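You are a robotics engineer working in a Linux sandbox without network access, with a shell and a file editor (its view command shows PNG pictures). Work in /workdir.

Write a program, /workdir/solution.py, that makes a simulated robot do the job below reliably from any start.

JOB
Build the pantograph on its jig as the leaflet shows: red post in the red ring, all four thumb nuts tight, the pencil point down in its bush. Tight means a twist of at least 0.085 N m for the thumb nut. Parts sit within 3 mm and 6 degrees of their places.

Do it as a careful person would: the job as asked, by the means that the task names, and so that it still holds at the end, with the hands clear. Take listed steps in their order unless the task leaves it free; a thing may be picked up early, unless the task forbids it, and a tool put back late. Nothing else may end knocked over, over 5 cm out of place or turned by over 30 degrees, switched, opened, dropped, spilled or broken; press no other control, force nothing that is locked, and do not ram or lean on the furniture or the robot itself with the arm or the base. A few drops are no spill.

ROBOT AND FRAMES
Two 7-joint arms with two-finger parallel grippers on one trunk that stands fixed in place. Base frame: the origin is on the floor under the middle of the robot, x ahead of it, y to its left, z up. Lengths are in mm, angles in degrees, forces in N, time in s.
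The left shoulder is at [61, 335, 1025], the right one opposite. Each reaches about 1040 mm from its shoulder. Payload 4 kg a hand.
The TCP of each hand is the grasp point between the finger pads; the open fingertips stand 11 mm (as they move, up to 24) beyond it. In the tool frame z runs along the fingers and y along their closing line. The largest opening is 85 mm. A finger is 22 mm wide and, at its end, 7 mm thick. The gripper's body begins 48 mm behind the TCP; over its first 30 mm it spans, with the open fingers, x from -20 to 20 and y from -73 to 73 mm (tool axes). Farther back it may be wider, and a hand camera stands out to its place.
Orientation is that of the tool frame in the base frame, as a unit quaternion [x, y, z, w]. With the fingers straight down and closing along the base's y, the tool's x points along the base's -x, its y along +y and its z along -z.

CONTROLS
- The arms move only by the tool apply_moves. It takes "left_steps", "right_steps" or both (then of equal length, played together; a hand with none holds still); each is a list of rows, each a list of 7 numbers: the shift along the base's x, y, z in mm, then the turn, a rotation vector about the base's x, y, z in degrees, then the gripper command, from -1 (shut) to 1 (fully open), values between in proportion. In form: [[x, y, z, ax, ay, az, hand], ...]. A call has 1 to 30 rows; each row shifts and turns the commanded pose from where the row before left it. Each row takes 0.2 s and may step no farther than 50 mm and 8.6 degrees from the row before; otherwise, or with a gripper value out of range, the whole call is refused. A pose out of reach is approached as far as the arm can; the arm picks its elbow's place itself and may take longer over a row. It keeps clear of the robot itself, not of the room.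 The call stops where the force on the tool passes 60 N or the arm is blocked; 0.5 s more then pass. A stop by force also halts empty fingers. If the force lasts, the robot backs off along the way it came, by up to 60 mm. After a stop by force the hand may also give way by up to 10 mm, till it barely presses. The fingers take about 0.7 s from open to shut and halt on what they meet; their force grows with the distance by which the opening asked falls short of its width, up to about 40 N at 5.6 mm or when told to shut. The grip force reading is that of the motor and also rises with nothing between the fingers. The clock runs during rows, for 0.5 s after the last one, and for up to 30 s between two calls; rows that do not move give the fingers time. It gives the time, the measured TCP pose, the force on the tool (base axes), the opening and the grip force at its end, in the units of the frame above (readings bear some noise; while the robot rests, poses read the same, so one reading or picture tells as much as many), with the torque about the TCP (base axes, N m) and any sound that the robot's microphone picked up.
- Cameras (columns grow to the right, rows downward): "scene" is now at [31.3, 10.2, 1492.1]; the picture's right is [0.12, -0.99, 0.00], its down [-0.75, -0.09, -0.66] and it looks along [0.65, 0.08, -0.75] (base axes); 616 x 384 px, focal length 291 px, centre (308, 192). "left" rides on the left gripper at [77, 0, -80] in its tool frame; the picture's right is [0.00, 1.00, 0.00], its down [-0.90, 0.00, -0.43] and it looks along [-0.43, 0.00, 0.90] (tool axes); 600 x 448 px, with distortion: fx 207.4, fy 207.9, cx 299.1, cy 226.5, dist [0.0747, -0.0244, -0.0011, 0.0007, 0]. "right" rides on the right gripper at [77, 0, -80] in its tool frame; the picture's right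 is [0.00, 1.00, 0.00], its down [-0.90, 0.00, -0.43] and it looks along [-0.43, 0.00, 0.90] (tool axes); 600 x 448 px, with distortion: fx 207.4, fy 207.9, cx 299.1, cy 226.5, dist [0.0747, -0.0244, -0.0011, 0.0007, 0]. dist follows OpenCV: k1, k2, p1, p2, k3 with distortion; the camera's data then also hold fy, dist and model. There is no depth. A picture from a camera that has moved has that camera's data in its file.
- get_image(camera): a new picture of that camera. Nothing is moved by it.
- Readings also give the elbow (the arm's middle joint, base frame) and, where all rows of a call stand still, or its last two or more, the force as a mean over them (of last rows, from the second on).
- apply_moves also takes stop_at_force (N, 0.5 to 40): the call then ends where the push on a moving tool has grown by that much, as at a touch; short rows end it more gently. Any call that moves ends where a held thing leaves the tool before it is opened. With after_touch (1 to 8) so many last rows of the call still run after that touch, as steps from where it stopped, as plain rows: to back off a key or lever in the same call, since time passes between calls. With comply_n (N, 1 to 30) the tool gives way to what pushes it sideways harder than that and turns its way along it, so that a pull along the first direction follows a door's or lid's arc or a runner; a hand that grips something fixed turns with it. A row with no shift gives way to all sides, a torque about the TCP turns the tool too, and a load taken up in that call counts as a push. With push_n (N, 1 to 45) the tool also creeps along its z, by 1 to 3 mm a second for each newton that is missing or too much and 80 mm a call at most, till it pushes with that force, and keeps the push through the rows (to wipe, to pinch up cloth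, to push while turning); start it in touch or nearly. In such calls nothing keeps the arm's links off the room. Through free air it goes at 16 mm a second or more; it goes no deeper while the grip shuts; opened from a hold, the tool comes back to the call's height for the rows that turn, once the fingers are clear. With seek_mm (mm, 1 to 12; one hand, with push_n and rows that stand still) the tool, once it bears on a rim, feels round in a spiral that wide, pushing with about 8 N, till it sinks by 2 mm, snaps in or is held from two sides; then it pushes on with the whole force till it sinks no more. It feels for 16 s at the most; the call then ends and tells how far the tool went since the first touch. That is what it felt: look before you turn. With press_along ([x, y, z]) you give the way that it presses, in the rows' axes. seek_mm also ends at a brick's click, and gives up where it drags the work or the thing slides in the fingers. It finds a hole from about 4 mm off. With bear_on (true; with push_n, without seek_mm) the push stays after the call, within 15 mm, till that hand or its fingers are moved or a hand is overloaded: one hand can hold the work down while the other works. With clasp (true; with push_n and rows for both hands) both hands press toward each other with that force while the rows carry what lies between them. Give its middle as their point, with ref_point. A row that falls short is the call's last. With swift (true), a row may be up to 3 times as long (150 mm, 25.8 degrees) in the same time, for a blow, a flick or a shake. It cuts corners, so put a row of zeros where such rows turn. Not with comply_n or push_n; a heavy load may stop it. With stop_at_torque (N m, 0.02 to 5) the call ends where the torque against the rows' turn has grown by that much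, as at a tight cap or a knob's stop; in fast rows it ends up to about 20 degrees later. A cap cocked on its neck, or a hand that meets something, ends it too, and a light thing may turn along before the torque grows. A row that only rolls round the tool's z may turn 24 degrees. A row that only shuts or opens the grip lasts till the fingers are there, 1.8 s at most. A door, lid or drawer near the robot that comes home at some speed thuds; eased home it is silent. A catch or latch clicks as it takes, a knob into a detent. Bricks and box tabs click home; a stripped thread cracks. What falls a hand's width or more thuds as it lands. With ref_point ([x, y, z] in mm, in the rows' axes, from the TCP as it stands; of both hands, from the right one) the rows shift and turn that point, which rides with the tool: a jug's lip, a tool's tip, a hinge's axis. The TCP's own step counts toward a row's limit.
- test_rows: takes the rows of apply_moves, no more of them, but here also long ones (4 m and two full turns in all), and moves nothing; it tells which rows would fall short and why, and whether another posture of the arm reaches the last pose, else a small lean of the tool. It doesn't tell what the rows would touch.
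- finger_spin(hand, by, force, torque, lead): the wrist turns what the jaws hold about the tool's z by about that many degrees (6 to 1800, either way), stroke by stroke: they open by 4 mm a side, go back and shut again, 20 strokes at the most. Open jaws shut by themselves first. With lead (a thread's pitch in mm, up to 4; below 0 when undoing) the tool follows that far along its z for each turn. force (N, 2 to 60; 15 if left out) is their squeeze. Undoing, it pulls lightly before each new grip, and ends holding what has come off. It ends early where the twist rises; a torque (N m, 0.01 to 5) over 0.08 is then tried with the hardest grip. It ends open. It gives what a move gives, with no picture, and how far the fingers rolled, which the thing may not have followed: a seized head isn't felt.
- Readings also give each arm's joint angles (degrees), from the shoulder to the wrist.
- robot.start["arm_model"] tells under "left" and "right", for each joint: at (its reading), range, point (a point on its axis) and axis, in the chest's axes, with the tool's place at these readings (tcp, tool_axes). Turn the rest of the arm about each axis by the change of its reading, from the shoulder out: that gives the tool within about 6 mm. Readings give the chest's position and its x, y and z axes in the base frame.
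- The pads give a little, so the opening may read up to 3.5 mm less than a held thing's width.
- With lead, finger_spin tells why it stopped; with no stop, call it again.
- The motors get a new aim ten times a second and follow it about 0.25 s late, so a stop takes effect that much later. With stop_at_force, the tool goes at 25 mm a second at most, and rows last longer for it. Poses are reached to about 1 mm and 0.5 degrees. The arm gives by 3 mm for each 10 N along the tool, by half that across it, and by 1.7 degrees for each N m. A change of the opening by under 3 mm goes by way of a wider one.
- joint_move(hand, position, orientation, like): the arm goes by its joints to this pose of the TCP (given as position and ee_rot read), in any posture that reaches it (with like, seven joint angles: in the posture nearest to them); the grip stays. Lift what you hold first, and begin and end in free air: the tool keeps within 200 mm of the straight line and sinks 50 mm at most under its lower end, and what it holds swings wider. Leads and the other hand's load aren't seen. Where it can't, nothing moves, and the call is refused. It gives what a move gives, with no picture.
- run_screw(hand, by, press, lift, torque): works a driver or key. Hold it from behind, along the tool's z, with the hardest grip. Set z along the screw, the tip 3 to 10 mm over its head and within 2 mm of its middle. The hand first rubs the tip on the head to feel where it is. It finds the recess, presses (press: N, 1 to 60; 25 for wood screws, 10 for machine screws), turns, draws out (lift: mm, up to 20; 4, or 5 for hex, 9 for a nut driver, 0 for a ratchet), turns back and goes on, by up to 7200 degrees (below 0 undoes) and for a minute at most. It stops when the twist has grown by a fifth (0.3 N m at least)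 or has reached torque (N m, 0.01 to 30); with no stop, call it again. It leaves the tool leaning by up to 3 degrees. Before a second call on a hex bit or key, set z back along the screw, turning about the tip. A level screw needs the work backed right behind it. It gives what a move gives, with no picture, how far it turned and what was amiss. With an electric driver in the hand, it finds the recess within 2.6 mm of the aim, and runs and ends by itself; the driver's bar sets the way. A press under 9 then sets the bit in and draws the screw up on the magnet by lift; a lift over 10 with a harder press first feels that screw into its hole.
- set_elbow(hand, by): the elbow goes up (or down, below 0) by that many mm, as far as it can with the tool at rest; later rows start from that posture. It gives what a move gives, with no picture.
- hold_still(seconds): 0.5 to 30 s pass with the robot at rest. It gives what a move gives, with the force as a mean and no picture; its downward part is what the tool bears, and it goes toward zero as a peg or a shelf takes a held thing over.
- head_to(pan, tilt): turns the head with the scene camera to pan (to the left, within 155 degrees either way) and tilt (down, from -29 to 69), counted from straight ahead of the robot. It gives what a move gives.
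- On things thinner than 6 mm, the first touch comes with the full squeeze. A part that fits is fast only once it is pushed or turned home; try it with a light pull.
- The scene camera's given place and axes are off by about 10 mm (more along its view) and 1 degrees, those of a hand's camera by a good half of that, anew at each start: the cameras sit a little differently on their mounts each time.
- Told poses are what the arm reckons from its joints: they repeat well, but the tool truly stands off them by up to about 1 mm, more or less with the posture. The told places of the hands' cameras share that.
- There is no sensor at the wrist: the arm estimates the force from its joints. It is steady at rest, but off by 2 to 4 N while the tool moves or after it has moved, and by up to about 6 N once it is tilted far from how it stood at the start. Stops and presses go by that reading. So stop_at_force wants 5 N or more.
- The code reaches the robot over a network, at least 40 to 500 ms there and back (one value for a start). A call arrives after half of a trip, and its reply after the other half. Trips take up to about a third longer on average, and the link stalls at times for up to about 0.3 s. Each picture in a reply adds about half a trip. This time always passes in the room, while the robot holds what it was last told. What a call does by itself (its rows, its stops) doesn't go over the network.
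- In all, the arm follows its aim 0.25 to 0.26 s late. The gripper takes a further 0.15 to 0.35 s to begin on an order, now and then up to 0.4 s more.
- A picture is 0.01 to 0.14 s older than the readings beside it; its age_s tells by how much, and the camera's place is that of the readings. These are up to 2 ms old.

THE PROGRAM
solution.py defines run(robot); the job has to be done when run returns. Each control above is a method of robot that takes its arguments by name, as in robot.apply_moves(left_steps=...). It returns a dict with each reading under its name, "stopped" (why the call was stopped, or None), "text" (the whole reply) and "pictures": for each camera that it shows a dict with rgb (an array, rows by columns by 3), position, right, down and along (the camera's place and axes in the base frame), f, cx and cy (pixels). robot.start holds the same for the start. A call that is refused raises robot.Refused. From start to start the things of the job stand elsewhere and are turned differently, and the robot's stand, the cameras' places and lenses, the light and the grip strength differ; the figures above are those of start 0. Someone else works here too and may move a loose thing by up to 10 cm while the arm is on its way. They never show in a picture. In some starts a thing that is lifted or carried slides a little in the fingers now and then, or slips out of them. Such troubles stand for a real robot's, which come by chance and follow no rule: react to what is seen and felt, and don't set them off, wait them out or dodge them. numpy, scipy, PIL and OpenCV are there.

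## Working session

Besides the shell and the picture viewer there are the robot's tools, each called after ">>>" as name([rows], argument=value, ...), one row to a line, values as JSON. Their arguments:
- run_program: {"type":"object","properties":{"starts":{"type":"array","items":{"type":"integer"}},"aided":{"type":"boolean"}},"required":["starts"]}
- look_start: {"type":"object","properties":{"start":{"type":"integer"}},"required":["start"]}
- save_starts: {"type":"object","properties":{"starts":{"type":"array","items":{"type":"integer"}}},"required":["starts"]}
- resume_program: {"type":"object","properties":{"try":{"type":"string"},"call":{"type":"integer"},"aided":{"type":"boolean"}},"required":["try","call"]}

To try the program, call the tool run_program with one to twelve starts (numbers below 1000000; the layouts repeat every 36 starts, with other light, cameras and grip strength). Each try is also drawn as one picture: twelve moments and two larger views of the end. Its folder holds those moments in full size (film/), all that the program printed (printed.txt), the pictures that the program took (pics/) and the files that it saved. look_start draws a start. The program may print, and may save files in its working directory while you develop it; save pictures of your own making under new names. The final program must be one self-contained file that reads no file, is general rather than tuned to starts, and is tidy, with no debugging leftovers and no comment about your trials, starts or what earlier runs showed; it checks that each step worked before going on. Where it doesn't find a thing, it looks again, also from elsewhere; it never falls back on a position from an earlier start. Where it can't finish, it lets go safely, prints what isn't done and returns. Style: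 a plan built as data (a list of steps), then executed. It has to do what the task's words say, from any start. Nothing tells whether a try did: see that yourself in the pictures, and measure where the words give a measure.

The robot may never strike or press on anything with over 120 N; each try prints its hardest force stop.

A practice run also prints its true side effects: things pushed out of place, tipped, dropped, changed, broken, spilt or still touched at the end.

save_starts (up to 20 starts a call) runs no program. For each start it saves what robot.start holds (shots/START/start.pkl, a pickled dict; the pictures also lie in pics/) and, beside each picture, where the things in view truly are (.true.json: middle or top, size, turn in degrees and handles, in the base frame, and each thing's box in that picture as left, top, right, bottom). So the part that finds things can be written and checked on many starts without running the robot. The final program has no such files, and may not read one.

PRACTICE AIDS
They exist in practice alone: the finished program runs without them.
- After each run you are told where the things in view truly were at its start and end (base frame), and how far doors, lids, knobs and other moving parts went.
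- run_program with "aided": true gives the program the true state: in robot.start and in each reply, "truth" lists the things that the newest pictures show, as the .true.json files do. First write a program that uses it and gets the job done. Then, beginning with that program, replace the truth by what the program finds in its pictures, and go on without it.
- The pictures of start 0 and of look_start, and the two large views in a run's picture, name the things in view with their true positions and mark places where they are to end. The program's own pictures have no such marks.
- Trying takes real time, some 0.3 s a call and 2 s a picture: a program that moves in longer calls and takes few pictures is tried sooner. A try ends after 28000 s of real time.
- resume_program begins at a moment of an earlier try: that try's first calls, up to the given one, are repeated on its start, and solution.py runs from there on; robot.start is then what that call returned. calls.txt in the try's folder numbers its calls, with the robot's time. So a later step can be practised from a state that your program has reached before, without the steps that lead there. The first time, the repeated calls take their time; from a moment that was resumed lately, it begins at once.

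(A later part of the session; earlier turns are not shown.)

View /workdir/m.png

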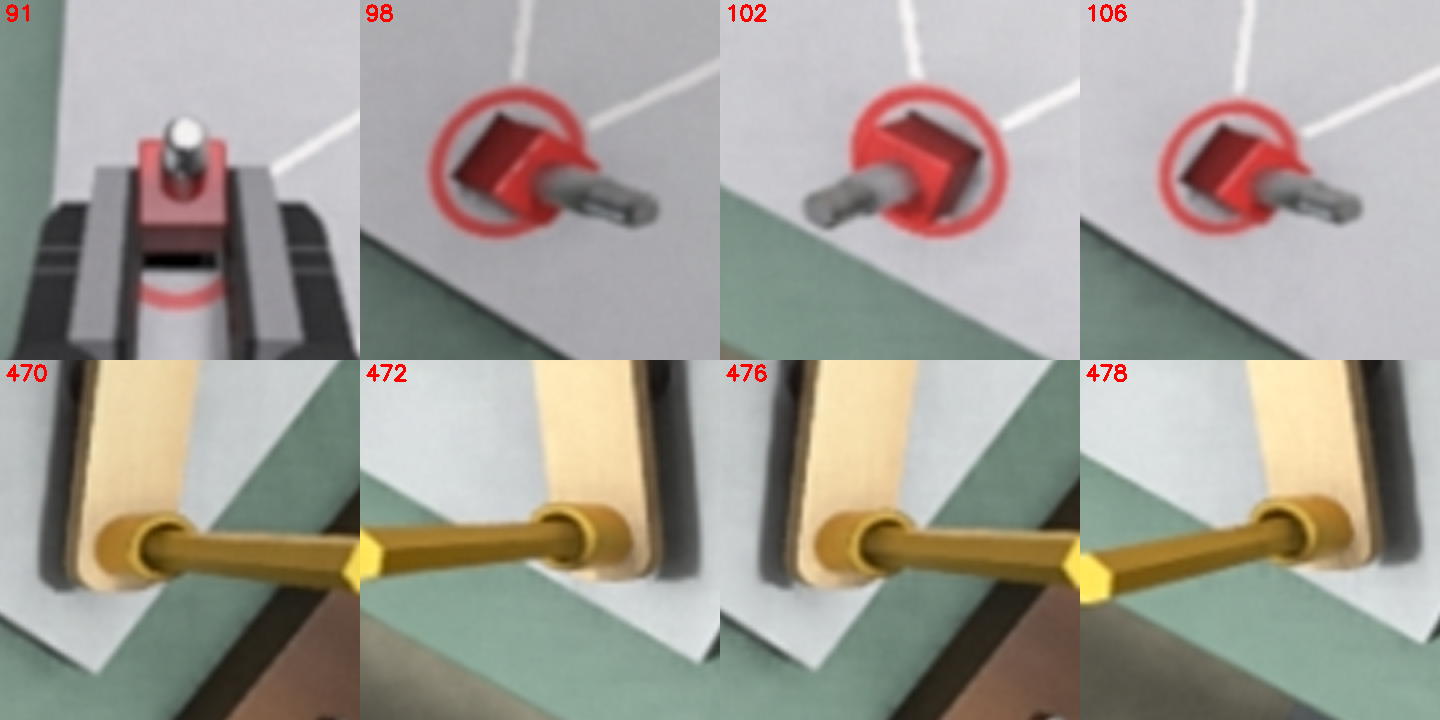

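```bash
cd /workdir; wc -l src/*.py; cat build.sh; cat src/a_head.py src/b_arm.py
```

```text
  104 src/a_head.py
  174 src/b_arm.py
  227 src/c_shape.py
  186 src/d_view.py
   61 src/e_room.py
  184 src/f_find.py
  192 src/g_plan.py
   70 src/h_calib.py
  174 src/i_bench.py
  237 src/j_job.py
 1609 total
cd /workdir; if [ "$1" = final ]; then cat src/*.py > solution.py; else cat src/*.py $1 dev/harness.py > solution.py; fi; python3 -c "import ast;ast.parse(open('solution.py').read())"
"""Build the pantograph on its jig.

Both hand cameras are calibrated on the jig. Every part is then found in pictures, gripped in a way that
clears the bench and that the arm can also reach at the part's place, set in by feel, and checked.
Lengths are in mm and angles in degrees; poses are 4x4 matrices in the frame of the jig, whose
origin is the middle of the red ring, with x toward the far pocket and z up.
"""
from collections import Counter, namedtuple
from contextlib import suppress
from functools import cached_property, lru_cache, partial
import itertools
from itertools import product

import cv2
import numpy as np
from scipy import ndimage
from scipy.spatial.transform import Rotation
from scipy.stats import qmc

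X, Y, Z = np.eye(3)
DOWN = np.diag([-1.0, 1.0, -1.0])


class Trouble(Exception):
    """An attempt went wrong; its task may look again and retry."""


class NoWay(Trouble):
    """The hand cannot get to a pose from where it is."""


class NoRoom(Trouble):
    """A part cannot be gripped where it lies."""


class Slipped(Trouble):
    """What the fingers held did not go along with them."""


# ---------------------------------------------------------------- geometry

def unit(v):
    return v / (np.linalg.norm(v, axis=-1, keepdims=True) + 1e-12)


def turn(vector):
    """Rotation matrix of a rotation vector in degrees."""
    return Rotation.from_rotvec(np.asarray(vector, float), degrees=True).as_matrix()


def turn_of(matrix):
    return Rotation.from_matrix(matrix).as_rotvec(degrees=True)


def frame(position=(0, 0, 0), rotation=np.eye(3)):
    position, rotation = np.asarray(position, float), np.asarray(rotation)
    pose = np.zeros(np.broadcast_shapes(position.shape[:-1], rotation.shape[:-2]) + (4, 4))
    pose[..., :3, :3], pose[..., :3, 3], pose[..., 3, 3] = rotation, position, 1
    return pose


def inverse(pose):
    return np.linalg.inv(pose)


def carry(pose, points):
    """Points given in the frame of a pose (or of many poses), in the outer frame."""
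    points = np.asarray(points, float)
    if points.ndim == 1:
        return pose[..., :3, :3] @ points + pose[..., :3, 3]
    return points @ np.swapaxes(pose[..., :3, :3], -1, -2) + pose[..., None, :3, 3]


def shifted(pose, by):
    return frame(by) @ pose


def spun(pose, about, vector):
    """A pose turned about a fixed point."""
    return frame(about, turn(vector)) @ frame(-np.asarray(about)) @ pose


def wrap(angle, period=360):
    return (angle + period / 2) % period - period / 2


def heading(vector):
    return np.degrees(np.arctan2(vector[..., 1], vector[..., 0]))


def angle_between(a, b):
    return np.degrees(np.arccos(np.clip((unit(a) * unit(b)).sum(-1), -1, 1)))


def pointing(toward=0, lean=0, roll=0):
    """Fingers down, tipped by `lean` toward a heading; at a roll of 180 the camera is on the upper side."""
    return turn(Z * toward) @ turn(-Y * lean) @ DOWN @ turn(Z * roll)


def swing_twist(rotation):
    """Split a tool orientation into a tilt from straight down and a turn about the vertical."""
    swing = unit(np.cross(-Z, rotation[:, 2])) * angle_between(-Z, rotation[:, 2])
    return swing, heading((turn(-swing) @ rotation @ DOWN)[:, 0])


# ---------------------------------------------------------------- arms

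UPPER_ARM, FOREARM, WRIST_TO_TCP = 420.8, 314.4, 309.5
WIDEST, EMPTY = 85.0, 3.0
TURN_STEP = 8.4


def tip_reach(gap):
    """How far the fingertips stand beyond the TCP at an opening."""
    return np.interp(gap, [0, 14, 21, 30, 40, 50, 68, 85], [23.9, 24.2, 24.1, 23.4, 22.3, 20.8, 16.9, 11.3])


def between(start, goal, step, long_way=False):
    """Poses from one to another, in steps that a row can take."""
    (swing0, twist0), (swing1, twist1) = swing_twist(start[:3, :3]), swing_twist(goal[:3, :3])
    shift, swing, twist = goal[:3, 3] - start[:3, 3], swing1 - swing0, wrap(twist1 - twist0)
    twist -= np.copysign(360, twist) * long_way
    least = max(np.linalg.norm(shift) / step, (abs(twist) + np.linalg.norm(swing)) / TURN_STEP / 1.5, 1)
    for steps in itertools.count(int(np.ceil(least))):
        shares = np.arange(steps + 1)[:, None] / steps
        turns = turn(swing0 + shares * swing) @ turn(Z * (twist0 + shares * twist)) @ DOWN
        if np.linalg.norm(turn_of(turns[1:] @ turns[:-1].transpose(0, 2, 1)), axis=1).max() <= TURN_STEP:
            return frame(start[:3, 3] + shares * shift, turns)


def through(poses, step=45):
    """Small steps from the first pose through the others."""
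    return [pose for last, goal in zip(poses, poses[1:]) for pose in between(last, goal, step)[1:]]


class Link:
    """The robot together with its newest readings."""

    def __init__(self, robot):
        self.robot, self.reading = robot, robot.start

    def call(self, control, **arguments):
        try:
            reply = getattr(self.robot, control)(**arguments)
        except self.robot.Refused as refusal:
            raise Trouble(f"{control} was refused: {refusal}") from refusal
        if "left_position" in reply:
            self.reading = reply
        return reply


class Arm:
    """One arm: its commanded pose (aim), its opening (gap), its camera and what it can reach.

    Its poses are given in the frame `origin`, which becomes the jig's frame as this arm measures it.
    """

    def __init__(self, link, name):
        self.link, self.name = link, name
        self.side = 1 if name == "left" else -1
        start = link.robot.start
        self.shoulder = np.add(start["chest position"], [*start["arm_model"][name]["point"][0][:2], 0])
        self.origin, self.camera_error, self.white = np.eye(4), np.eye(4), np.ones(3)
        self.aim, self.gap = self.pose, WIDEST

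    def move_origin(self, pose):
        self.origin = self.origin @ pose
        self.aim, self.shoulder = inverse(pose) @ self.aim, carry(inverse(pose), self.shoulder)

    def read(self, what):
        return np.array(self.link.reading[f"{self.name}_{what}"])

    @property
    def pose(self):
        return inverse(self.origin) @ frame(self.read("position"), Rotation.from_quat(self.read("ee_rot")).as_matrix())

    @property
    def width(self):
        return float(self.read("gripper_width"))

    def posture(self, poses):
        """Shoulder-to-wrist distance, wrist bend, wrist roll and forearm roll, with the elbow up."""
        along = poses[..., :3, 2]
        to_wrist = poses[..., :3, 3] - WRIST_TO_TCP * along - self.shoulder
        stretch = np.linalg.norm(to_wrist, axis=-1)
        line = unit(to_wrist)
        up = unit(Z - line * line[..., 2:])
        ahead = (stretch ** 2 + UPPER_ARM ** 2 - FOREARM ** 2) / (2 * stretch)
        above = np.sqrt(np.maximum(UPPER_ARM ** 2 - ahead ** 2, 0))
        forearm = to_wrist - ahead[..., None] * line - above[..., None] * up
        hinge = np.cross(along, forearm)
        roll = np.arctan2((hinge * poses[..., :3, 0]).sum(-1), (hinge * poses[..., :3, 1]).sum(-1))
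        return (stretch, angle_between(forearm, along), self.side * np.degrees(roll),
                angle_between(hinge, np.cross(line, up)))

    def strain(self, poses):
        """Zero for easy poses, one at the limit of reach or of a wrist joint."""
        stretch, bend, roll, forearm_roll = self.posture(poses)
        return np.max([(stretch - 690) / 36, (430 - stretch) / 80, (bend - 95) / 15, (25 - bend) / 15,
                       (abs(roll) - 140) / 25, (forearm_roll - 60) / 35, 0 * roll], axis=0)

    def sweep(self, goals, step=45):
        """Small steps from the aim through some poses, turning each time the way that the wrist's range allows."""
        path, roll = [self.aim], self.read("joint angles")[6]
        for goal in goals:
            way = between(path[-1], goal, step)
            rolls = np.r_[roll, self.posture(way)[2]]
            if abs(np.unwrap(rolls, period=360)[-1]) > 180:
                way = between(path[-1], goal, step, long_way=True)
            path, roll = [*path, *way[1:]], rolls[-1]
        return path

    def raise_elbow(self):
        """The elbow sinks aside as the arm works; bring it back over the line from shoulder to wrist."""
        for _ in range(4):
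            across = unit(np.cross(Z, carry(self.pose, -WRIST_TO_TCP * Z) - self.shoulder))
            if abs(across @ (carry(inverse(self.origin), self.read("elbow")) - self.shoulder)) < 60:
                break
            self.link.call("set_elbow", hand=self.name, by=100)

    def rows(self, path, gap=None):
        """One row for each pose of a path; the aim follows the rows as they are rounded."""
        self.gap = self.gap if gap is None else gap
        rows, aim = [], self.origin @ self.aim
        for pose in path:
            pose = self.origin @ pose
            row = np.round([*(pose[:3, 3] - aim[:3, 3]), *turn_of(pose[:3, :3] @ aim[:3, :3].T)], 1)
            aim = frame(aim[:3, 3] + row[:3], turn(row[3:]) @ aim[:3, :3])
            rows.append([*row.tolist(), round(2 * self.gap / WIDEST - 1, 3)])
        self.aim = inverse(self.origin) @ aim
        return rows

    def play(self, rows, **options):
        """Play rows; tell whether they were stopped."""
        for first in range(0, len(rows), 30):
            reply = self.link.call("apply_moves", **{f"{self.name}_steps": rows[first:first + 30]}, **options)
            if "out of reach" in reply["text"]:
                self.aim = self.pose
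                raise Trouble(f"the {self.name} hand came to the end of its reach")
            if reply["stopped"]:
                return True
        return False

    def glide(self, rows):
        """Play rows that should meet nothing."""
        if self.play(rows):
            self.aim, why = self.pose, self.link.reading["stopped"]
            raise (Slipped if "left the tool" in why else Trouble)(why)

    def move(self, pose, gap=None, step=45, rest=0):
        self.glide(self.rows(through([self.aim, pose], step) + [pose] * rest, gap))

    def grip(self, gap):
        self.move(self.aim, gap=gap)
        return self.width

    def feel(self, shift, force=6, step=2):
        """Go along a line until something is touched; tell whether that happened."""
        start, way = self.aim, unit(np.asarray(shift, float))
        touched = self.play(self.rows(through([start, shifted(start, shift)], step)), stop_at_force=force)
        if touched:
            self.aim = shifted(start, way * (way @ (self.pose[:3, 3] - start[:3, 3])))
        return touched

    def seek(self, radius, force=9):
        """Press down and feel round for the hole."""
        self.play(self.rows([self.aim] * 2), push_n=force, seek_mm=radius, press_along=[0, 0, -1])
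        self.aim = self.pose

    def true_up(self):
        """Correct the aim, which drifts with every stop; the arm has to be at rest."""
        drift = inverse(self.aim) @ self.pose
        self.aim = self.aim @ frame(drift[:3, 3] / 2, turn(turn_of(drift[:3, :3]) / 2))

    def look(self):
        return View(self, self.link.call("get_image", camera=self.name)["pictures"][self.name])
```

```bash
cd /workdir; cat src/j_job.py
```

```text
# ---------------------------------------------------------------- building

NUT_TRAVEL = 6.0  # from resting on the stud to seated, at a pitch of 1 mm
TIGHT = 0.12  # N m; leaves a margin for the noise of the reading


class Builder(Bench):
    """The skills that the plan calls."""

    def __init__(self, robot):
        super().__init__(robot)
        self.carried = None

    def choose_move(self, part):
        self.know_table()
        terrains = {thing: self.terrain(thing) for thing in self.loose if thing.shape is part.shape}
        if not terrains:
            raise Trouble(f"no loose {KINDS[part.shape].name} is to be seen")
        move = best_move(self.arms, terrains, part)
        if move.cost >= FUTILE:
            raise NoRoom(f"there is no room to grip the {KINDS[part.shape].name}")
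        return move

    def pick(self, move):
        """Look once more from just above the thing, go down round it and shut the fingers."""
        arm, thing, name = move.arm, move.thing, KINDS[move.thing.shape].name
        terrain, tool = self.terrain(thing), thing.pose @ move.hold
        hovers = np.array([tool @ frame(-Z * HOVER), shifted(tool, Z * HOVER)])
        gap = opening(terrain, tool[None], move.width)[1][0]
        hover = hovers[np.argmin(terrain.crowding(hovers, gap) + [0, 1])]
        self.travel(arm, hover, gap)
        if not self.confirm(thing, arm.look()):
            if not self.confirm(thing, self.look_at(arm, thing.middle, 150 + thing.shape.radius / 2)):
                raise Trouble(f"the {name} is no longer where it was")
            self.travel(arm, hover, gap)
        tool = thing.pose @ move.hold
        arm.move(raised(tool, arm.aim[2, 3]), step=15)
        arm.move(shifted(tool, Z * 22), step=10, rest=1)
        if arm.feel(-Z * 22, 8, 4):
            if arm.aim[2, 3] > tool[2, 3] + 2:
                raise Trouble(f"the fingers met something over the {name}")
            arm.move(shifted(arm.aim, Z * 0.7))
        arm.grip(0)
        self.check_held(move)
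        self.carried = move

    def confirm(self, thing, view):
        """Whether a picture shows a thing where it was thought to lie; if so, it also tells the place more exactly."""
        found = fit(thing.shape, thing.pose, [view], GROUNDED, (6, 4, 3, 2, 1.5), self.screens(thing))
        if found.score < 0.33 or np.linalg.norm(carry(found.pose, thing.shape.heart) - thing.heart) > 5:
            return False
        thing.pose = found.pose
        return True

    @staticmethod
    def check_held(move):
        """On the way to its place a part has to be held by the very faces that were meant."""
        if not (move.width - 2.2 if move.final else EMPTY) < move.arm.width < move.width + 2.2:
            raise Trouble(f"the {KINDS[move.thing.shape].name} is not rightly between the fingers")

    def put(self, move):
        """Carry the thing to the end of a move, lower it by feel and let go."""
        arm, thing, tool = move.arm, move.thing, move.end @ move.hold
        terrain = self.terrain(thing)
        above = 7 + max(0, -terrain.headroom(carry(move.end, thing.shape.cloud), 5)[0])
        self.travel(arm, shifted(tool, Z * above), move=move)
        self.check_held(move)
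        arm.move(shifted(tool, Z * above), rest=1)
        beyond, leeway = (4, 1.2) if thing.shape is NUT else (0.5, 3)
        if arm.feel(-Z * (above + beyond), 7) and move.final and arm.aim[2, 3] > tool[2, 3] + leeway:
            arm.seek(3)
            if arm.aim[2, 3] > tool[2, 3] + leeway and thing.shape is not NUT:  # a nut may have caught its thread
                raise Trouble(f"the {KINDS[thing.shape].name} does not go in")
        self.carried, thing.pose = None, move.end
        arm.grip(opening(terrain, tool[None], move.width)[1][0])
        arm.move(shifted(arm.aim, Z * HOVER), step=9, rest=2)

    def offset(self, part, arm):
        """How far from its place slanting views from both sides show a part; infinite if it is not there."""
        views = [self.look_at(arm, part.middle, 170 + part.shape.radius / 2, slant=slant) for slant in (-35, 35)]
        found = best_of(fit(part.shape, shifted(part.pose, Z * lift), views, SEATED, (5, 4, 3, 2, 1.5),
                            near(part, [JIG, *JIG_FITTINGS, *self.built])) for lift in (0, 6, 12))
        shifts = carry(found.pose, part.shape.corners) - carry(part.pose, part.shape.corners)
        return np.linalg.norm(shifts, axis=1).mean() if found.score > 0.47 else np.inf

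    def set_in(self, part, again=False):
        """Bring a part to its place and see that it sits there."""
        if not (again and self.offset(part, self.busy) < 3):
            for _ in range(4):
                move = self.choose_move(part)
                self.pick(move)
                self.put(move)
                if move.final:
                    break
            if not move.final or self.offset(part, move.arm) > 3:
                raise Trouble(f"the {KINDS[part.shape].name} does not sit in its place")
            self.loose.remove(move.thing)
        self.built.append(part)

    def fasten(self, nut, again=False):
        """Set a thumb nut on its stud, run it down and tighten it."""
        self.built = [part for part in self.built if part is not nut]
        halfway = Thing(NUT, shifted(nut.pose, Z * NUT_TRAVEL / 2))
        if not (again and self.offset(halfway, self.busy) < NUT_TRAVEL):
            self.set_in(Thing(NUT, shifted(nut.pose, Z * NUT_TRAVEL)))
            self.built.pop()
        self.built.append(nut)
        self.screw(nut)

    def screw(self, nut):
        """Run a nut down with a light grip, which slips on a seated nut, and then tighten it."""
        self.know_table()
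        cost, arm, arc, angle = plan_stroke(self.arms, self.terrain(nut), nut)
        if cost > FUTILE:
            raise NoRoom("there is no room to turn the thumb nut")
        self.travel(arm, shifted(arc[0], Z * 24), NUT_OPEN)
        arm.move(shifted(arc[0], Z * 24))
        if arm.feel(-Z * 24, 8, 4):
            raise Trouble("the fingers met something over the thumb nut")
        for turns in (NUT_TRAVEL + 0.4, 1.5, 1.5, 3):
            try:
                for _ in range(int(np.ceil(turns * 360 / angle))):
                    arm.glide(arm.rows(arc, NUT_LIGHT) + arm.rows(arc[::-1], NUT_OPEN))
            except Slipped:
                rewind(arm, arc)
            tight = any(self.tighten(arm, nut) > TIGHT for _ in range(4))
            rewind(arm, arc)
            if tight:
                break
        arm.move(shifted(arm.aim, Z * HOVER), step=9)
        if not tight or self.offset(nut, arm) > 3:
            raise Trouble("the thumb nut does not come tight on its seat")

    def tighten(self, arm, nut):
        """Turn on a little with the hardest grip; the twist is what the wrist sheds as the fingers open."""
        def torque():
            first = arm.read("torque")[2]
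            self.link.call("hold_still", seconds=0.5)
            return (first + arm.read("torque")[2]) / 2

        if abs(arm.grip(0) - NUT_WIDTH) > 2.2:
            raise Trouble("the thumb nut is not between the fingers")
        with suppress(Slipped):
            arm.glide(arm.rows(spun(arm.aim, nut.middle, -Z * [[3], [6], [8]])))
        loaded = torque()
        arm.grip(NUT_OPEN)
        return loaded - torque()

    def recover(self):
        """After a trouble: put down what is held, lift the hand clear and forget where things lay."""
        arm, move = self.busy, self.carried
        if move and arm.grip(0) > EMPTY:
            try:
                self.put(to_spare(move._replace(width=round(arm.width)), self.terrain(move.thing)))
            except Trouble:
                if arm.grip(0) > EMPTY:
                    arm.feel(-Z * (arm.aim[2, 3] - TABLE), 7, 4)
        self.carried, self.loose = None, None
        arm.grip(min(max(arm.gap, arm.width + 6), WIDEST))
        arm.move(raised(arm.aim, min(arm.aim[2, 3] + HOVER, 120)), step=9)


def rewind(arm, arc):
    """Open the fingers and go back along an arc to its beginning."""
    reached = np.argmin(np.linalg.norm(arc - arm.aim, axis=(1, 2)))
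    arm.glide(arm.rows([arm.aim, *through([arm.aim, arc[reached]]), *arc[reached::-1]], NUT_OPEN))


# ---------------------------------------------------------------- the plan

def post_at(shape, joint):
    return Thing(shape, frame([*JOINTS[joint], -14]))


def bar_between(shape, start, end, height):
    return Thing(shape, frame([*np.add(start, end) / 2, height], turn(Z * heading(np.subtract(end, start)))))


class Task:
    """Something to do: in words, and as a skill of the builder with its arguments."""

    def __init__(self, words, skill, *arguments):
        self.words, self.skill, self.arguments = words, skill, arguments


LOWER, UPPER = 10, 16

# The steps of the leaflet. Within a step the order of the tasks is free.
PLAN = [
    [Task("find the jig", Builder.locate_jig)],
    [Task("set the red post in the red ring", Builder.set_in, post_at(RED_POST, "ring")),
     *(Task(f"set a black post in the {joint} pocket", Builder.set_in, post_at(BLACK_POST, joint))
       for joint in ("far", "left", "right"))],
    [Task("lay the plain long bar on the pivot, the left post and the far post", Builder.set_in,
          bar_between(LONG_BAR, PIVOT, JOINTS["far"], LOWER)),
     Task("lay a short bar on the red post and the right post", Builder.set_in,
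          bar_between(SHORT_BAR, JOINTS["ring"], JOINTS["right"], LOWER))],
    [Task("lay a short bar on the red post and the left post", Builder.set_in,
          bar_between(SHORT_BAR, JOINTS["ring"], JOINTS["left"], UPPER)),
     Task("lay the long bar with the bush on the far post and the right post", Builder.set_in,
          bar_between(BUSH_BAR, JOINTS["far"], BUSH, UPPER))],
    [Task(f"screw a thumb nut tight on the {joint} post", Builder.fasten, Thing(NUT, frame([*place, 23])))
     for joint, place in JOINTS.items()],
    [Task("set the pencil in the bush, point down", Builder.set_in, Thing(PENCIL, frame([*BUSH, 0])))],
]
ATTEMPTS = 8


def carry_out(builder, step):
    """Try each task of a step till its check says that it is done; return those that are not."""
    todo, troubles = list(step), Counter()
    while todo and troubles[todo[0]] < ATTEMPTS:
        task = todo[0]
        try:
            if troubles[task]:
                builder.recover()
            task.skill(builder, *task.arguments, again=troubles[task] > 0)
            todo.pop(0)
        except Trouble as trouble:
            print(f"Trying to {task.words}: {trouble}.")
            troubles[task] += 1
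            if isinstance(trouble, NoRoom):
                todo.append(todo.pop(0))
    return todo


def run(robot):
    builder, undone = Builder(robot), []
    for step in PLAN:
        undone += step if undone else carry_out(builder, step)
    try:
        if undone:
            builder.recover()
        builder.use(None)
    except Trouble as trouble:
        print(f"Taking the hands away: {trouble}.")
    print(f"Not done: {'; '.join(task.words for task in undone)}." if undone else "The pantograph is built.")
```

```bash
cd /workdir; cat src/c_shape.py src/d_view.py
```

```text
# ---------------------------------------------------------------- shapes

class Solid:
    """A convex body between a lower and an upper outline: its face planes and points along its edges."""

    def __init__(self, low, high, spacing=3):
        next_low, next_high = np.roll(low, -1, axis=0), np.roll(high, -1, axis=0)
        sides = unit(np.cross(next_low + next_high - low - high, high - low))
        up = np.tile(Z, (len(low), 1))
        self.normals = np.vstack([sides, -Z, Z])
        self.offsets = np.r_[(sides * low).sum(1), -low[0, 2], high[0, 2]]
        starts = np.vstack([low, high, low])
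        spans = np.vstack([next_low, next_high, high]) - starts
        counts = np.ceil(np.linalg.norm(spans, axis=1) / spacing).astype(int)
        edge = np.repeat(np.arange(len(starts)), counts)
        shares = np.concatenate([(np.arange(count) + 0.5) / count for count in counts])
        self.corners = np.vstack([low, high])
        self.points, self.tangents = starts[edge] + shares[:, None] * spans[edge], unit(spans)[edge]
        self.faces = np.stack([np.vstack([sides] * 3), np.vstack([-up, up, np.roll(sides, 1, axis=0)])], 1)[edge]

    def entry(self, eye, rays):
        """After how many times its length each ray from an eye enters the body; infinite where it misses."""
        speed = rays @ self.normals.T
        reach = (self.offsets - self.normals @ eye) / np.where(speed == 0, 1e-9, speed)
        first = np.where(speed < 0, reach, 0).max(-1)
        return np.where(first < np.where(speed >= 0, reach, np.inf).min(-1), first, np.inf)


def level(outline, z):
    return np.c_[outline, np.full(len(outline), float(z))]


def rectangle(x, y):
    return np.array([[x[0], y[0]], [x[1], y[0]], [x[1], y[1]], [x[0], y[1]]], float)


def circle(count):
    angles = np.arange(count) * 2 * np.pi / count
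    return np.c_[np.cos(angles), np.sin(angles)]


def box(x, y, z, spacing=3):
    return Solid(level(rectangle(x, y), z[0]), level(rectangle(x, y), z[1]), spacing)


def cone(radii, z, at=(0, 0), sides=16, spacing=3):
    return Solid(*(level(circle(sides) * radius + at, height) for radius, height in zip(radii, z)), spacing)


def slab(length):
    """A bar with rounded corners."""
    arcs = circle(16)[np.arange(4)[:, None] * 4 + np.arange(5) - 16] * 7
    middles = np.array([[1, 1], [-1, 1], [-1, -1], [1, -1]]) * [length / 2 - 7, 3]
    outline = (arcs + middles[:, None]).reshape(-1, 2)
    return Solid(level(outline, 0), level(outline, BAR_THICKNESS), 5)


class Shape:
    """A body made of solids; `tone` names the picture channel in which it is bright."""

    def __init__(self, *solids, tone=None):
        self.solids, self.tone = solids, tone
        self.points, self.tangents, self.faces, self.corners = (
            np.concatenate([getattr(solid, name) for solid in solids])
            for name in ("points", "tangents", "faces", "corners"))
        self.cloud = np.vstack([self.points, self.corners])
        self.middle = (self.corners.min(0) + self.corners.max(0)) / 2
        self.top = np.r_[self.middle[:2], self.corners[:, 2].max()]
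        self.radius = np.linalg.norm(self.corners - self.middle, axis=1).max()

    def distance(self, points):
        """About how far each point is outside the body."""
        return np.min([(points @ solid.normals.T - solid.offsets).max(-1) for solid in self.solids], axis=0)

    def entry(self, eye, points):
        return np.min([solid.entry(eye, points - eye) for solid in self.solids], axis=0)

    @cached_property
    def probes(self):
        """Points scattered inside the body, and points scattered closely round it."""
        points = qmc.Halton(3, scramble=False).random(6000) * (np.ptp(self.corners, axis=0) + 16)
        points += self.corners.min(0) - 8
        distance = self.distance(points)
        return points[distance < -1.2][:60], points[(distance > 3.5) & (distance < 8)][:300]

    @cached_property
    def heart(self):
        """The middle of the body's bulk."""
        return np.median(self.probes[0], axis=0)

    def contours(self, eye):
        """The outline seen from an eye: tone, points, tangents and outward directions."""
        facing = np.einsum("nfk,nk->nf", self.faces, eye - self.points) > 0
        rim = facing[:, 0] != facing[:, 1]
        points, tangents = self.points[rim], self.tangents[rim]
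        outward = unit(np.cross(tangents, points - eye))
        outward *= np.sign((outward * self.faces[rim].sum(1)).sum(1))[:, None]
        free = np.isinf(self.entry(eye, points + outward))
        return [(self.tone, points[free], tangents[free], outward[free])]


class Bar(Shape):
    """A bar shows by the rim of its lit face; its sides are in shade."""

    def __init__(self, length, *bush):
        super().__init__(slab(length), *bush, tone="wood")
        self.length = length

    def contours(self, eye):
        board = self.solids[0]
        rim = board.faces[:, 1, 2] * eye[2] > 0
        for bush in self.solids[1:]:
            rim &= np.isinf(bush.entry(eye, board.points - eye))
        return [(self.tone, board.points[rim], board.tangents[rim], board.faces[rim, 0])]


class Thing:
    """A shape at a pose, and how well pictures agreed with that."""

    def __init__(self, shape, pose=np.eye(4), score=1.0):
        self.shape, self.pose, self.score = shape, pose, score

    @property
    def heart(self):
        return carry(self.pose, self.shape.heart)

    @property
    def middle(self):
        return carry(self.pose, self.shape.middle)

    @property
    def cloud(self):
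        return carry(self.pose, self.shape.cloud)

    def distance(self, points):
        return self.shape.distance(carry(inverse(self.pose), points))

    def heights(self, places):
        """How high its top is over level places."""
        eye, back = self.middle + 1e6 * Z, inverse(self.pose)
        return eye[2] * (1 - self.shape.entry(carry(back, eye), carry(back, level(places, 0))))

    def hides(self, eye, points):
        """Which points it screens from an eye."""
        rays = unit(points - eye)
        hidden = np.linalg.norm(np.cross(rays, self.middle - eye), axis=1) < self.shape.radius
        if hidden.any():
            back = inverse(self.pose)
            hidden[hidden] = self.shape.entry(carry(back, eye), carry(back, (points - 3 * rays)[hidden])) < 1
        return hidden


class JigMarks:
    """What shows on the jig's top: its rim, the pockets and the red ring."""

    middle = np.array([85.0, 0, 0])

    def __init__(self):
        ring = level(circle(20), 0)
        self.lines = [("light", *self.square_rims([box(*JIG_TOP, (-1, 0), 18)])),
                      ("dark", *self.square_rims([box((x - POCKET, x + POCKET), (y - POCKET, y + POCKET), (-1, 0), 5)
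                                                  for x, y in JOINTS.values()])),
                      ("red", np.vstack([ring * 14.45, ring * 11.45]), np.vstack([np.cross(Z, ring)] * 2),
                       np.vstack([ring, -ring]))]

    @staticmethod
    def square_rims(solids):
        shape = Shape(*solids)
        top = shape.points[:, 2] == 0
        return shape.points[top], shape.tangents[top], shape.faces[top, 0]

    def contours(self, eye):
        return self.lines


@lru_cache(maxsize=None)
def hand_shape(gap):
    """The gripper at an opening, in the tool frame: fingers first, then body, camera and wrist."""
    def both(inner, outer):
        return (inner, outer), (-outer, -inner)

    tip, half = tip_reach(gap), gap / 2
    pads = [box((-11, 11), y, (tip - 38, tip)) for y in both(half, half + 7.5)]
    backs = [box((-8, 8), y, (tip - 38, tip - 4), 4) for y in both(half + 7, half + 13)]
    knuckles = [Solid(level(rectangle((-20, 20), root), -70), level(rectangle((-16, 16), end), tip - 38), 10)
                for root, end in zip(both(10, 66 + gap / 10), both(half + 2, half + 31))]
    return Shape(*pads, *backs, *knuckles,
                 box((-20, 20), (-30, 30), (-70, -47), 15), box((-20, 20), (-72, 72), (-98, -70), 15),
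                 cone((46, 38), (-330, -88), sides=10, spacing=40), box((-58, -36), (-20, 20), (-126, -80), 15),
                 Solid(level(rectangle((65, 104), (-24, 24)), -120), level(rectangle((70, 96), (-24, 24)), -78), 15),
                 box((0, 94), (-46, 46), (-190, -135), 25))


# ---------------------------------------------------------------- the kit and its bench

TABLE = -18.0
JIG_TOP = (-24, 193.6), (-130, 130)
JOINTS = {"ring": (0, 0), "left": (84.8, 53), "right": (84.8, -53), "far": (169.6, 0)}
PIVOT, BUSH = (0, 106), (0, -106)
POCKET = 7.42
BAR_THICKNESS = 6.0

JIG_MARKS = JigMarks()
POST_BODY = box((-7, 7), (-7, 7), (5, 23)), cone((3.5, 3.5), (23, 35)), cone((2.75, 2.75), (35, 45.5))
BLACK_POST = Shape(*POST_BODY, cone((3, 5), (0, 5)), tone="post")
RED_POST = Shape(*POST_BODY, cone((0.5, 4), (0, 5)), tone="post")
SHORT_BAR, LONG_BAR = Bar(120), Bar(220)
BUSH_BAR = Bar(220, cone((7, 7), (6, 20), at=(100, 0)))
NUT = Shape(cone((10.5, 10.5), (2, 10.5), sides=24), cone((10.5, 7), (10.5, 12), sides=24), cone((7, 7), (0, 2)),
            tone="yellow")
PENCIL = Shape(cone((3.9, 3.9), (14, 85), sides=12), cone((0.5, 3.9), (0, 14), sides=12), tone="yellow")
BOARD = Shape(box((-120, 120), (-45, 45), (0, 20), 8), tone="brown")
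REST = Shape(*(box((x - 5, x + 5), (-88, 88), (0, 14), 6) for x in (-40, 40)),
             *(box((-35, 35), (y - 5, y + 5), (0, 8), 6) for y in (-83, 83)), tone="brown")

JIG = Thing(Shape(box(*JIG_TOP, (TABLE, 0), 6)))
JIG_FITTINGS = [Thing(Shape(cone((11, 11), (0, 3)), cone((8, 8), (3, 10)), cone((3.5, 3.5), (10, 23.5))),
                      frame([*PIVOT, 0])),
                Thing(Shape(cone((7, 7), (0, 16))), frame([29, -87, 0]))]
TABLE_TOP = np.array([[-67, -365], [79, -509], [621, 33], [79, 574], [-67, 432]])
DESK = Thing(Shape(Solid(level(TABLE_TOP, TABLE - 30), level(TABLE_TOP, TABLE), 1e3)))
LEAFLET = Thing(Shape(Solid(level(rectangle((220, 420), (-177, 247)), TABLE),
                            level(rectangle((400, 420), (-177, 247)), 250), 10)))
WALLS = [Thing(Shape(box((0, 900), (-2e3, 2e3), (-700, 2e3), 1e4)), frame([621, 33, 0], turn(Z * yaw)))
         for yaw in (45, -45)]


# ---------------------------------------------------------------- pictures

LIGHT, DARK, UNGREEN = (0.4, 0.5, 0.1), (-0.3, -0.5, -0.2), (0.5, -1.2, 0.5)
TONES = {"light": [LIGHT], "dark": [DARK], "red": [(1, -1, 0)], "wood": [(1, -0.2, -0.7), (0.6, 0, 0)],
         "yellow": [(0.4, 0.7, -1.1), (0.25, 0.25, 0), (-0.25, -0.25, 0)], "brown": [(1.2, -1.3, 0)],
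         "post": [DARK, UNGREEN, (0.2, 0.2, 0.2)]}
COLOURS = ["post", "red", "yellow", "wood", "brown"]
BLOOM = 0.3  # pixels by which blur may swell or shrink an outline

Fit = namedtuple("Fit", "pose score count camera_error")


class View:
    """A picture of a hand camera."""

    def __init__(self, arm, picture):
        self.arm, self.picture, self.gap = arm, picture, arm.width
        self.rgb = np.ascontiguousarray(picture["rgb"])
        axes = Rotation.from_matrix(np.transpose([picture[name] for name in ("right", "down", "along")]))
        self.told = frame(picture["position"], axes.as_matrix())
        self.mount = inverse(arm.origin @ arm.pose) @ self.told

    @property
    def pose(self):
        return inverse(self.arm.origin) @ self.told @ self.arm.camera_error

    def project(self, points, camera=None):
        """Pixels of points; those that the lens cannot show land far outside."""
        camera, lens = self.pose if camera is None else camera, self.picture
        x, y, depth = np.moveaxis((points - camera[:3, 3]) @ camera[:3, :3], -1, 0)
        x, y = x / np.maximum(depth, 1), y / np.maximum(depth, 1)
        k1, k2, p1, p2, k3 = lens["dist"]
        r2 = x * x + y * y
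        scale = 1 + r2 * (k1 + r2 * (k2 + r2 * k3))
        pixels = np.stack([lens["cx"] - 0.5 + lens["f"] * (x * scale + 2 * p1 * x * y + p2 * (r2 + 2 * x * x)),
                           lens["cy"] - 0.5 + lens["fy"] * (y * scale + 2 * p2 * x * y + p1 * (r2 + 2 * y * y))], -1)
        return np.where(((depth < 1) | (r2 > 3.2))[..., None], -1e3, pixels)

    @cached_property
    def unhidden(self):
        """Where the picture is not covered by the hand itself."""
        mask = np.zeros(self.rgb.shape[:2], np.uint8)
        mask[4:-4, 4:-4] = 1
        for solid in hand_shape(round(self.gap)).solids[:8]:
            pixels = self.project(np.vstack([solid.corners, solid.points]), self.mount @ self.arm.camera_error)
            if (pixels[:, 0] > -999).any():
                cv2.fillConvexPoly(mask, cv2.convexHull(pixels[pixels[:, 0] > -999].round().astype(np.int32)), 0)
        return cv2.erode(mask, np.ones((5, 5), np.uint8))

    def shows(self, pixels):
        return sample(self.unhidden, pixels, cv2.INTER_NEAREST) > 0

    @cached_property
    def backdrop(self):
        """Where the picture would show the bare table, and where the jig's bare top, with nothing lying about."""
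        lens, (height, width) = self.picture, self.rgb.shape[:2]
        pixels = np.stack(np.meshgrid(np.arange(1.0, width, 2), np.arange(1.0, height, 2)), -1).reshape(-1, 1, 2)
        matrix = np.array([[lens["f"], 0, lens["cx"]], [0, lens["fy"], lens["cy"]], [0, 0, 1]])
        rays = level(cv2.undistortPoints(pixels, matrix, np.array(lens["dist"]))[:, 0], 1) @ self.pose[:3, :3].T
        eye, rays[:, 2] = self.pose[:3, 3], np.minimum(rays[:, 2], -0.01)
        on_table, on_jig = (eye + rays * ((z - eye[2]) / rays[:, 2:]) for z in (TABLE, 0))
        table = (DESK.distance(on_table - 5 * Z) < 0) & ~JIG.hides(eye, on_table) & ~LEAFLET.hides(eye, on_table)
        jig = JIG.distance(on_jig - 5 * Z) < 0
        for joint in JOINTS.values():
            jig &= np.linalg.norm(on_jig[:, :2] - joint, axis=1) > 15
        for fitting in JIG_FITTINGS:
            jig &= ~fitting.hides(eye, on_jig - 4 * Z)
        return [cv2.resize(cv2.erode(mask.reshape(height // 2, -1).astype(np.uint8), None), (width, height))
                for mask in (table, jig)]

    @cached_property
    def colours(self):
        """How much each pixel looks like each of COLOURS, from 0 to 1."""
        def shades(rgb):
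            red, green, blue = np.moveaxis(np.log(rgb / self.arm.white + 10), -1, 0)
            return red - green, green - blue, green

        table, jig = self.backdrop
        redder, yellower, light = shades(cv2.GaussianBlur(self.rgb.astype(np.float32), (0, 0), 0.8))
        grey = ramp(abs(redder), 0.11, 0.06) * ramp(abs(yellower), 0.16, 0.08) * table
        dark = ramp(shades(cv2.medianBlur(self.rgb, 51))[2] - light, 0.2, 0.45) * ramp(redder, 0.14, 0.07)
        red = ramp(redder - yellower / 2 + 0.15 * ramp(self.rgb[..., 0], 225.0, 250.0), 0.25, 0.4)  # glare pales it
        yellow = ramp(yellower, 0.36, 0.5)
        wood = ramp(yellower - redder, 0.02, 0.08) * ramp(redder, -0.09, -0.05) * ramp(yellower, 0.05, 0.12)
        post = np.max([grey, dark, red], axis=0) * np.maximum(table | jig, 0.3)
        return (np.dstack([post, red, yellow, wood * (1 - yellow), ramp(redder, 0.02, 0.08)]) * 255).astype(np.uint8)

    def colours_at(self, points):
        """Colours where points show, and the weight that this view has for them."""
        pixels = self.project(points)
        weight = self.shows(pixels) * ramp(np.linalg.norm(points - self.pose[:3, 3], axis=-1), 480, 250)
        return sample(self.colours, pixels) / 255, weight

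    def edges(self, tone, pixels, normals, reach):
        """How far along each normal one of the tones falls most steeply, and by how much it falls there."""
        steps = np.arange(-reach - 2, reach + 2.1, 0.25)
        line = pixels[:, None] + normals[:, None] * steps[:, None]
        beside = normals[:, None, ::-1] * [1, -1]
        profile = sum(sample(self.rgb, line + beside * k) / 3 for k in (-1, 0, 1)) / self.arm.white
        fall, steps = ((profile[:, :-8] - profile[:, 8:]) @ np.transpose(TONES[tone])).max(-1), steps[4:-4]
        best = np.argmax(fall * (1 - 0.4 * (steps / (reach + 1)) ** 2), axis=1)
        peak = fall[np.arange(len(fall)), best]
        weights = np.maximum(fall - peak[:, None] / 2, 0) * (abs(steps - steps[best, None]) < 1.3)
        return (weights * steps).sum(1) / (weights.sum(1) + 1e-9), peak

    def from_above(self, low, high, z, pixel=1.0):
        """The picture laid flat on a level plane, which of it is valid, and each pixel's place."""
        places = np.stack(np.meshgrid(*(np.arange(a, b, pixel) for a, b in zip(low, high)), [z], indexing="ij"), -1)
        pixels = self.project(places[:, :, 0])
        return sample(self.rgb, pixels) / self.arm.white, self.shows(pixels), places[:, :, 0]


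def ramp(value, none, full):
    return np.clip((value - none) / (full - none), 0, 1)


def sample(image, pixels, method=cv2.INTER_LINEAR):
    """The image's values at a list or a grid of pixels."""
    found = cv2.remap(image, pixels.reshape(-1, *pixels.shape[-2:]).astype(np.float32), None, method)
    return found.reshape(pixels.shape[:-1] + image.shape[2:])


def nudge(vector):
    return frame(vector[:3], turn(vector[3:]))


def fit(model, pose, views, slack, reaches=(6, 4, 3, 2, 1.5), screens=(), axes=np.eye(3), camera_slack=1e-4):
    """Move a model till its contours lie on the pictures' edges.

    `slack` is how far it may be from `pose`, along and about `axes`; `camera_slack` is the same for the camera on
    its mount. The score is the share of the contour in view that lies on an edge.
    """
    stiffness = np.r_[slack, np.broadcast_to(camera_slack, 6), BLOOM] ** -2.0
    hinge = frame(carry(pose, model.middle), axes)
    cameras, change = [view.pose for view in views], np.zeros(13)
    for reach in reaches:
        moved = hinge @ nudge(change[:6]) @ inverse(hinge) @ pose
        rows = np.vstack([np.zeros((0, 16))] + [
            matches for view, camera in zip(views, cameras)
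            for matches in match(model, moved, view, camera @ nudge(change[6:12]), reach, screens, axes)])
        slopes, misses, trust = rows[:, :13], rows[:, 13] - change[12], ramp(rows[:, 14], 6, 18) * rows[:, 15]
        spread, step = np.hypot(0.7, np.linalg.norm(slopes[:, :3], axis=1) / 2), np.zeros(13)
        for share in (0.6, 0.45, 0.35):
            scale = spread * reach * share
            weighted = slopes.T * trust / (scale ** 2 + (misses - slopes @ step) ** 2) / 4
            step = np.linalg.solve(weighted @ slopes + np.diag(stiffness), weighted @ misses - stiffness * change)
        change += step
    count = rows[:, 15].sum()
    score = (trust * np.exp(-((misses - slopes @ step) / spread) ** 2)).sum() / max(count, 0.6 * len(rows), 25)
    return Fit(hinge @ nudge(change[:6]) @ inverse(hinge) @ pose, score, count, nudge(change[6:12]))


def match(model, pose, view, camera, reach, screens, axes):
    """For each contour point in view: how it answers to the unknowns of `fit`, its miss, its edge's strength,
    and whether it is clear of the screens."""
    eye, middle = camera[:3, 3], carry(pose, model.middle)
    for tone, points, tangents, outward in model.contours(carry(inverse(pose), eye)):
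        if not len(points):
            continue
        points, tangents, outward = carry(pose, points), tangents @ pose[:3, :3].T, outward @ pose[:3, :3].T
        pixels = view.project(points + np.vstack([0 * X, X, Y, Z])[:, None] / 10, camera)
        seen = view.shows(pixels[0]) & (pixels[..., 0].min(0) > 0)
        if seen.any():
            clear = ~np.any([screen.hides(eye, points[seen]) for screen in screens] + [~seen[seen]], axis=0)
            points, motion = points[seen], (pixels[1:] - pixels[0])[:, seen] * 10
            normals = unit(np.einsum("knp,nk->np", motion, tangents[seen])[:, ::-1] * [1, -1])
            normals *= np.sign(np.einsum("knp,nk,np->n", motion, outward[seen], normals))[:, None]
            pull = np.einsum("knp,np->nk", motion, normals)
            yield np.column_stack([
                pull @ axes, np.radians(np.cross(points - middle, pull)) @ axes,
                -pull @ camera[:3, :3], -np.radians(np.cross(points - eye, pull)) @ camera[:3, :3],
                np.ones(len(pull)), *view.edges(tone, pixels[0, seen], normals, reach), clear])


def blobs(mask, places, areas):
    """Middle, heading and length of the patches of a mask whose area in square mm is in a range."""
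    labels, found = ndimage.label(mask)[0], []
    pixel_area = (places[1, 1] - places[0, 0])[:2].prod()
    for number, window in enumerate(ndimage.find_objects(labels), 1):
        points = places[window][labels[window] == number]
        if areas[0] <= len(points) * pixel_area <= areas[1]:
            spread, directions = np.linalg.eigh(np.cov(points[:, :2].T))
            found.append((points.mean(0), heading(directions[:, 1]), np.sqrt(12 * spread[1])))
    return found
```

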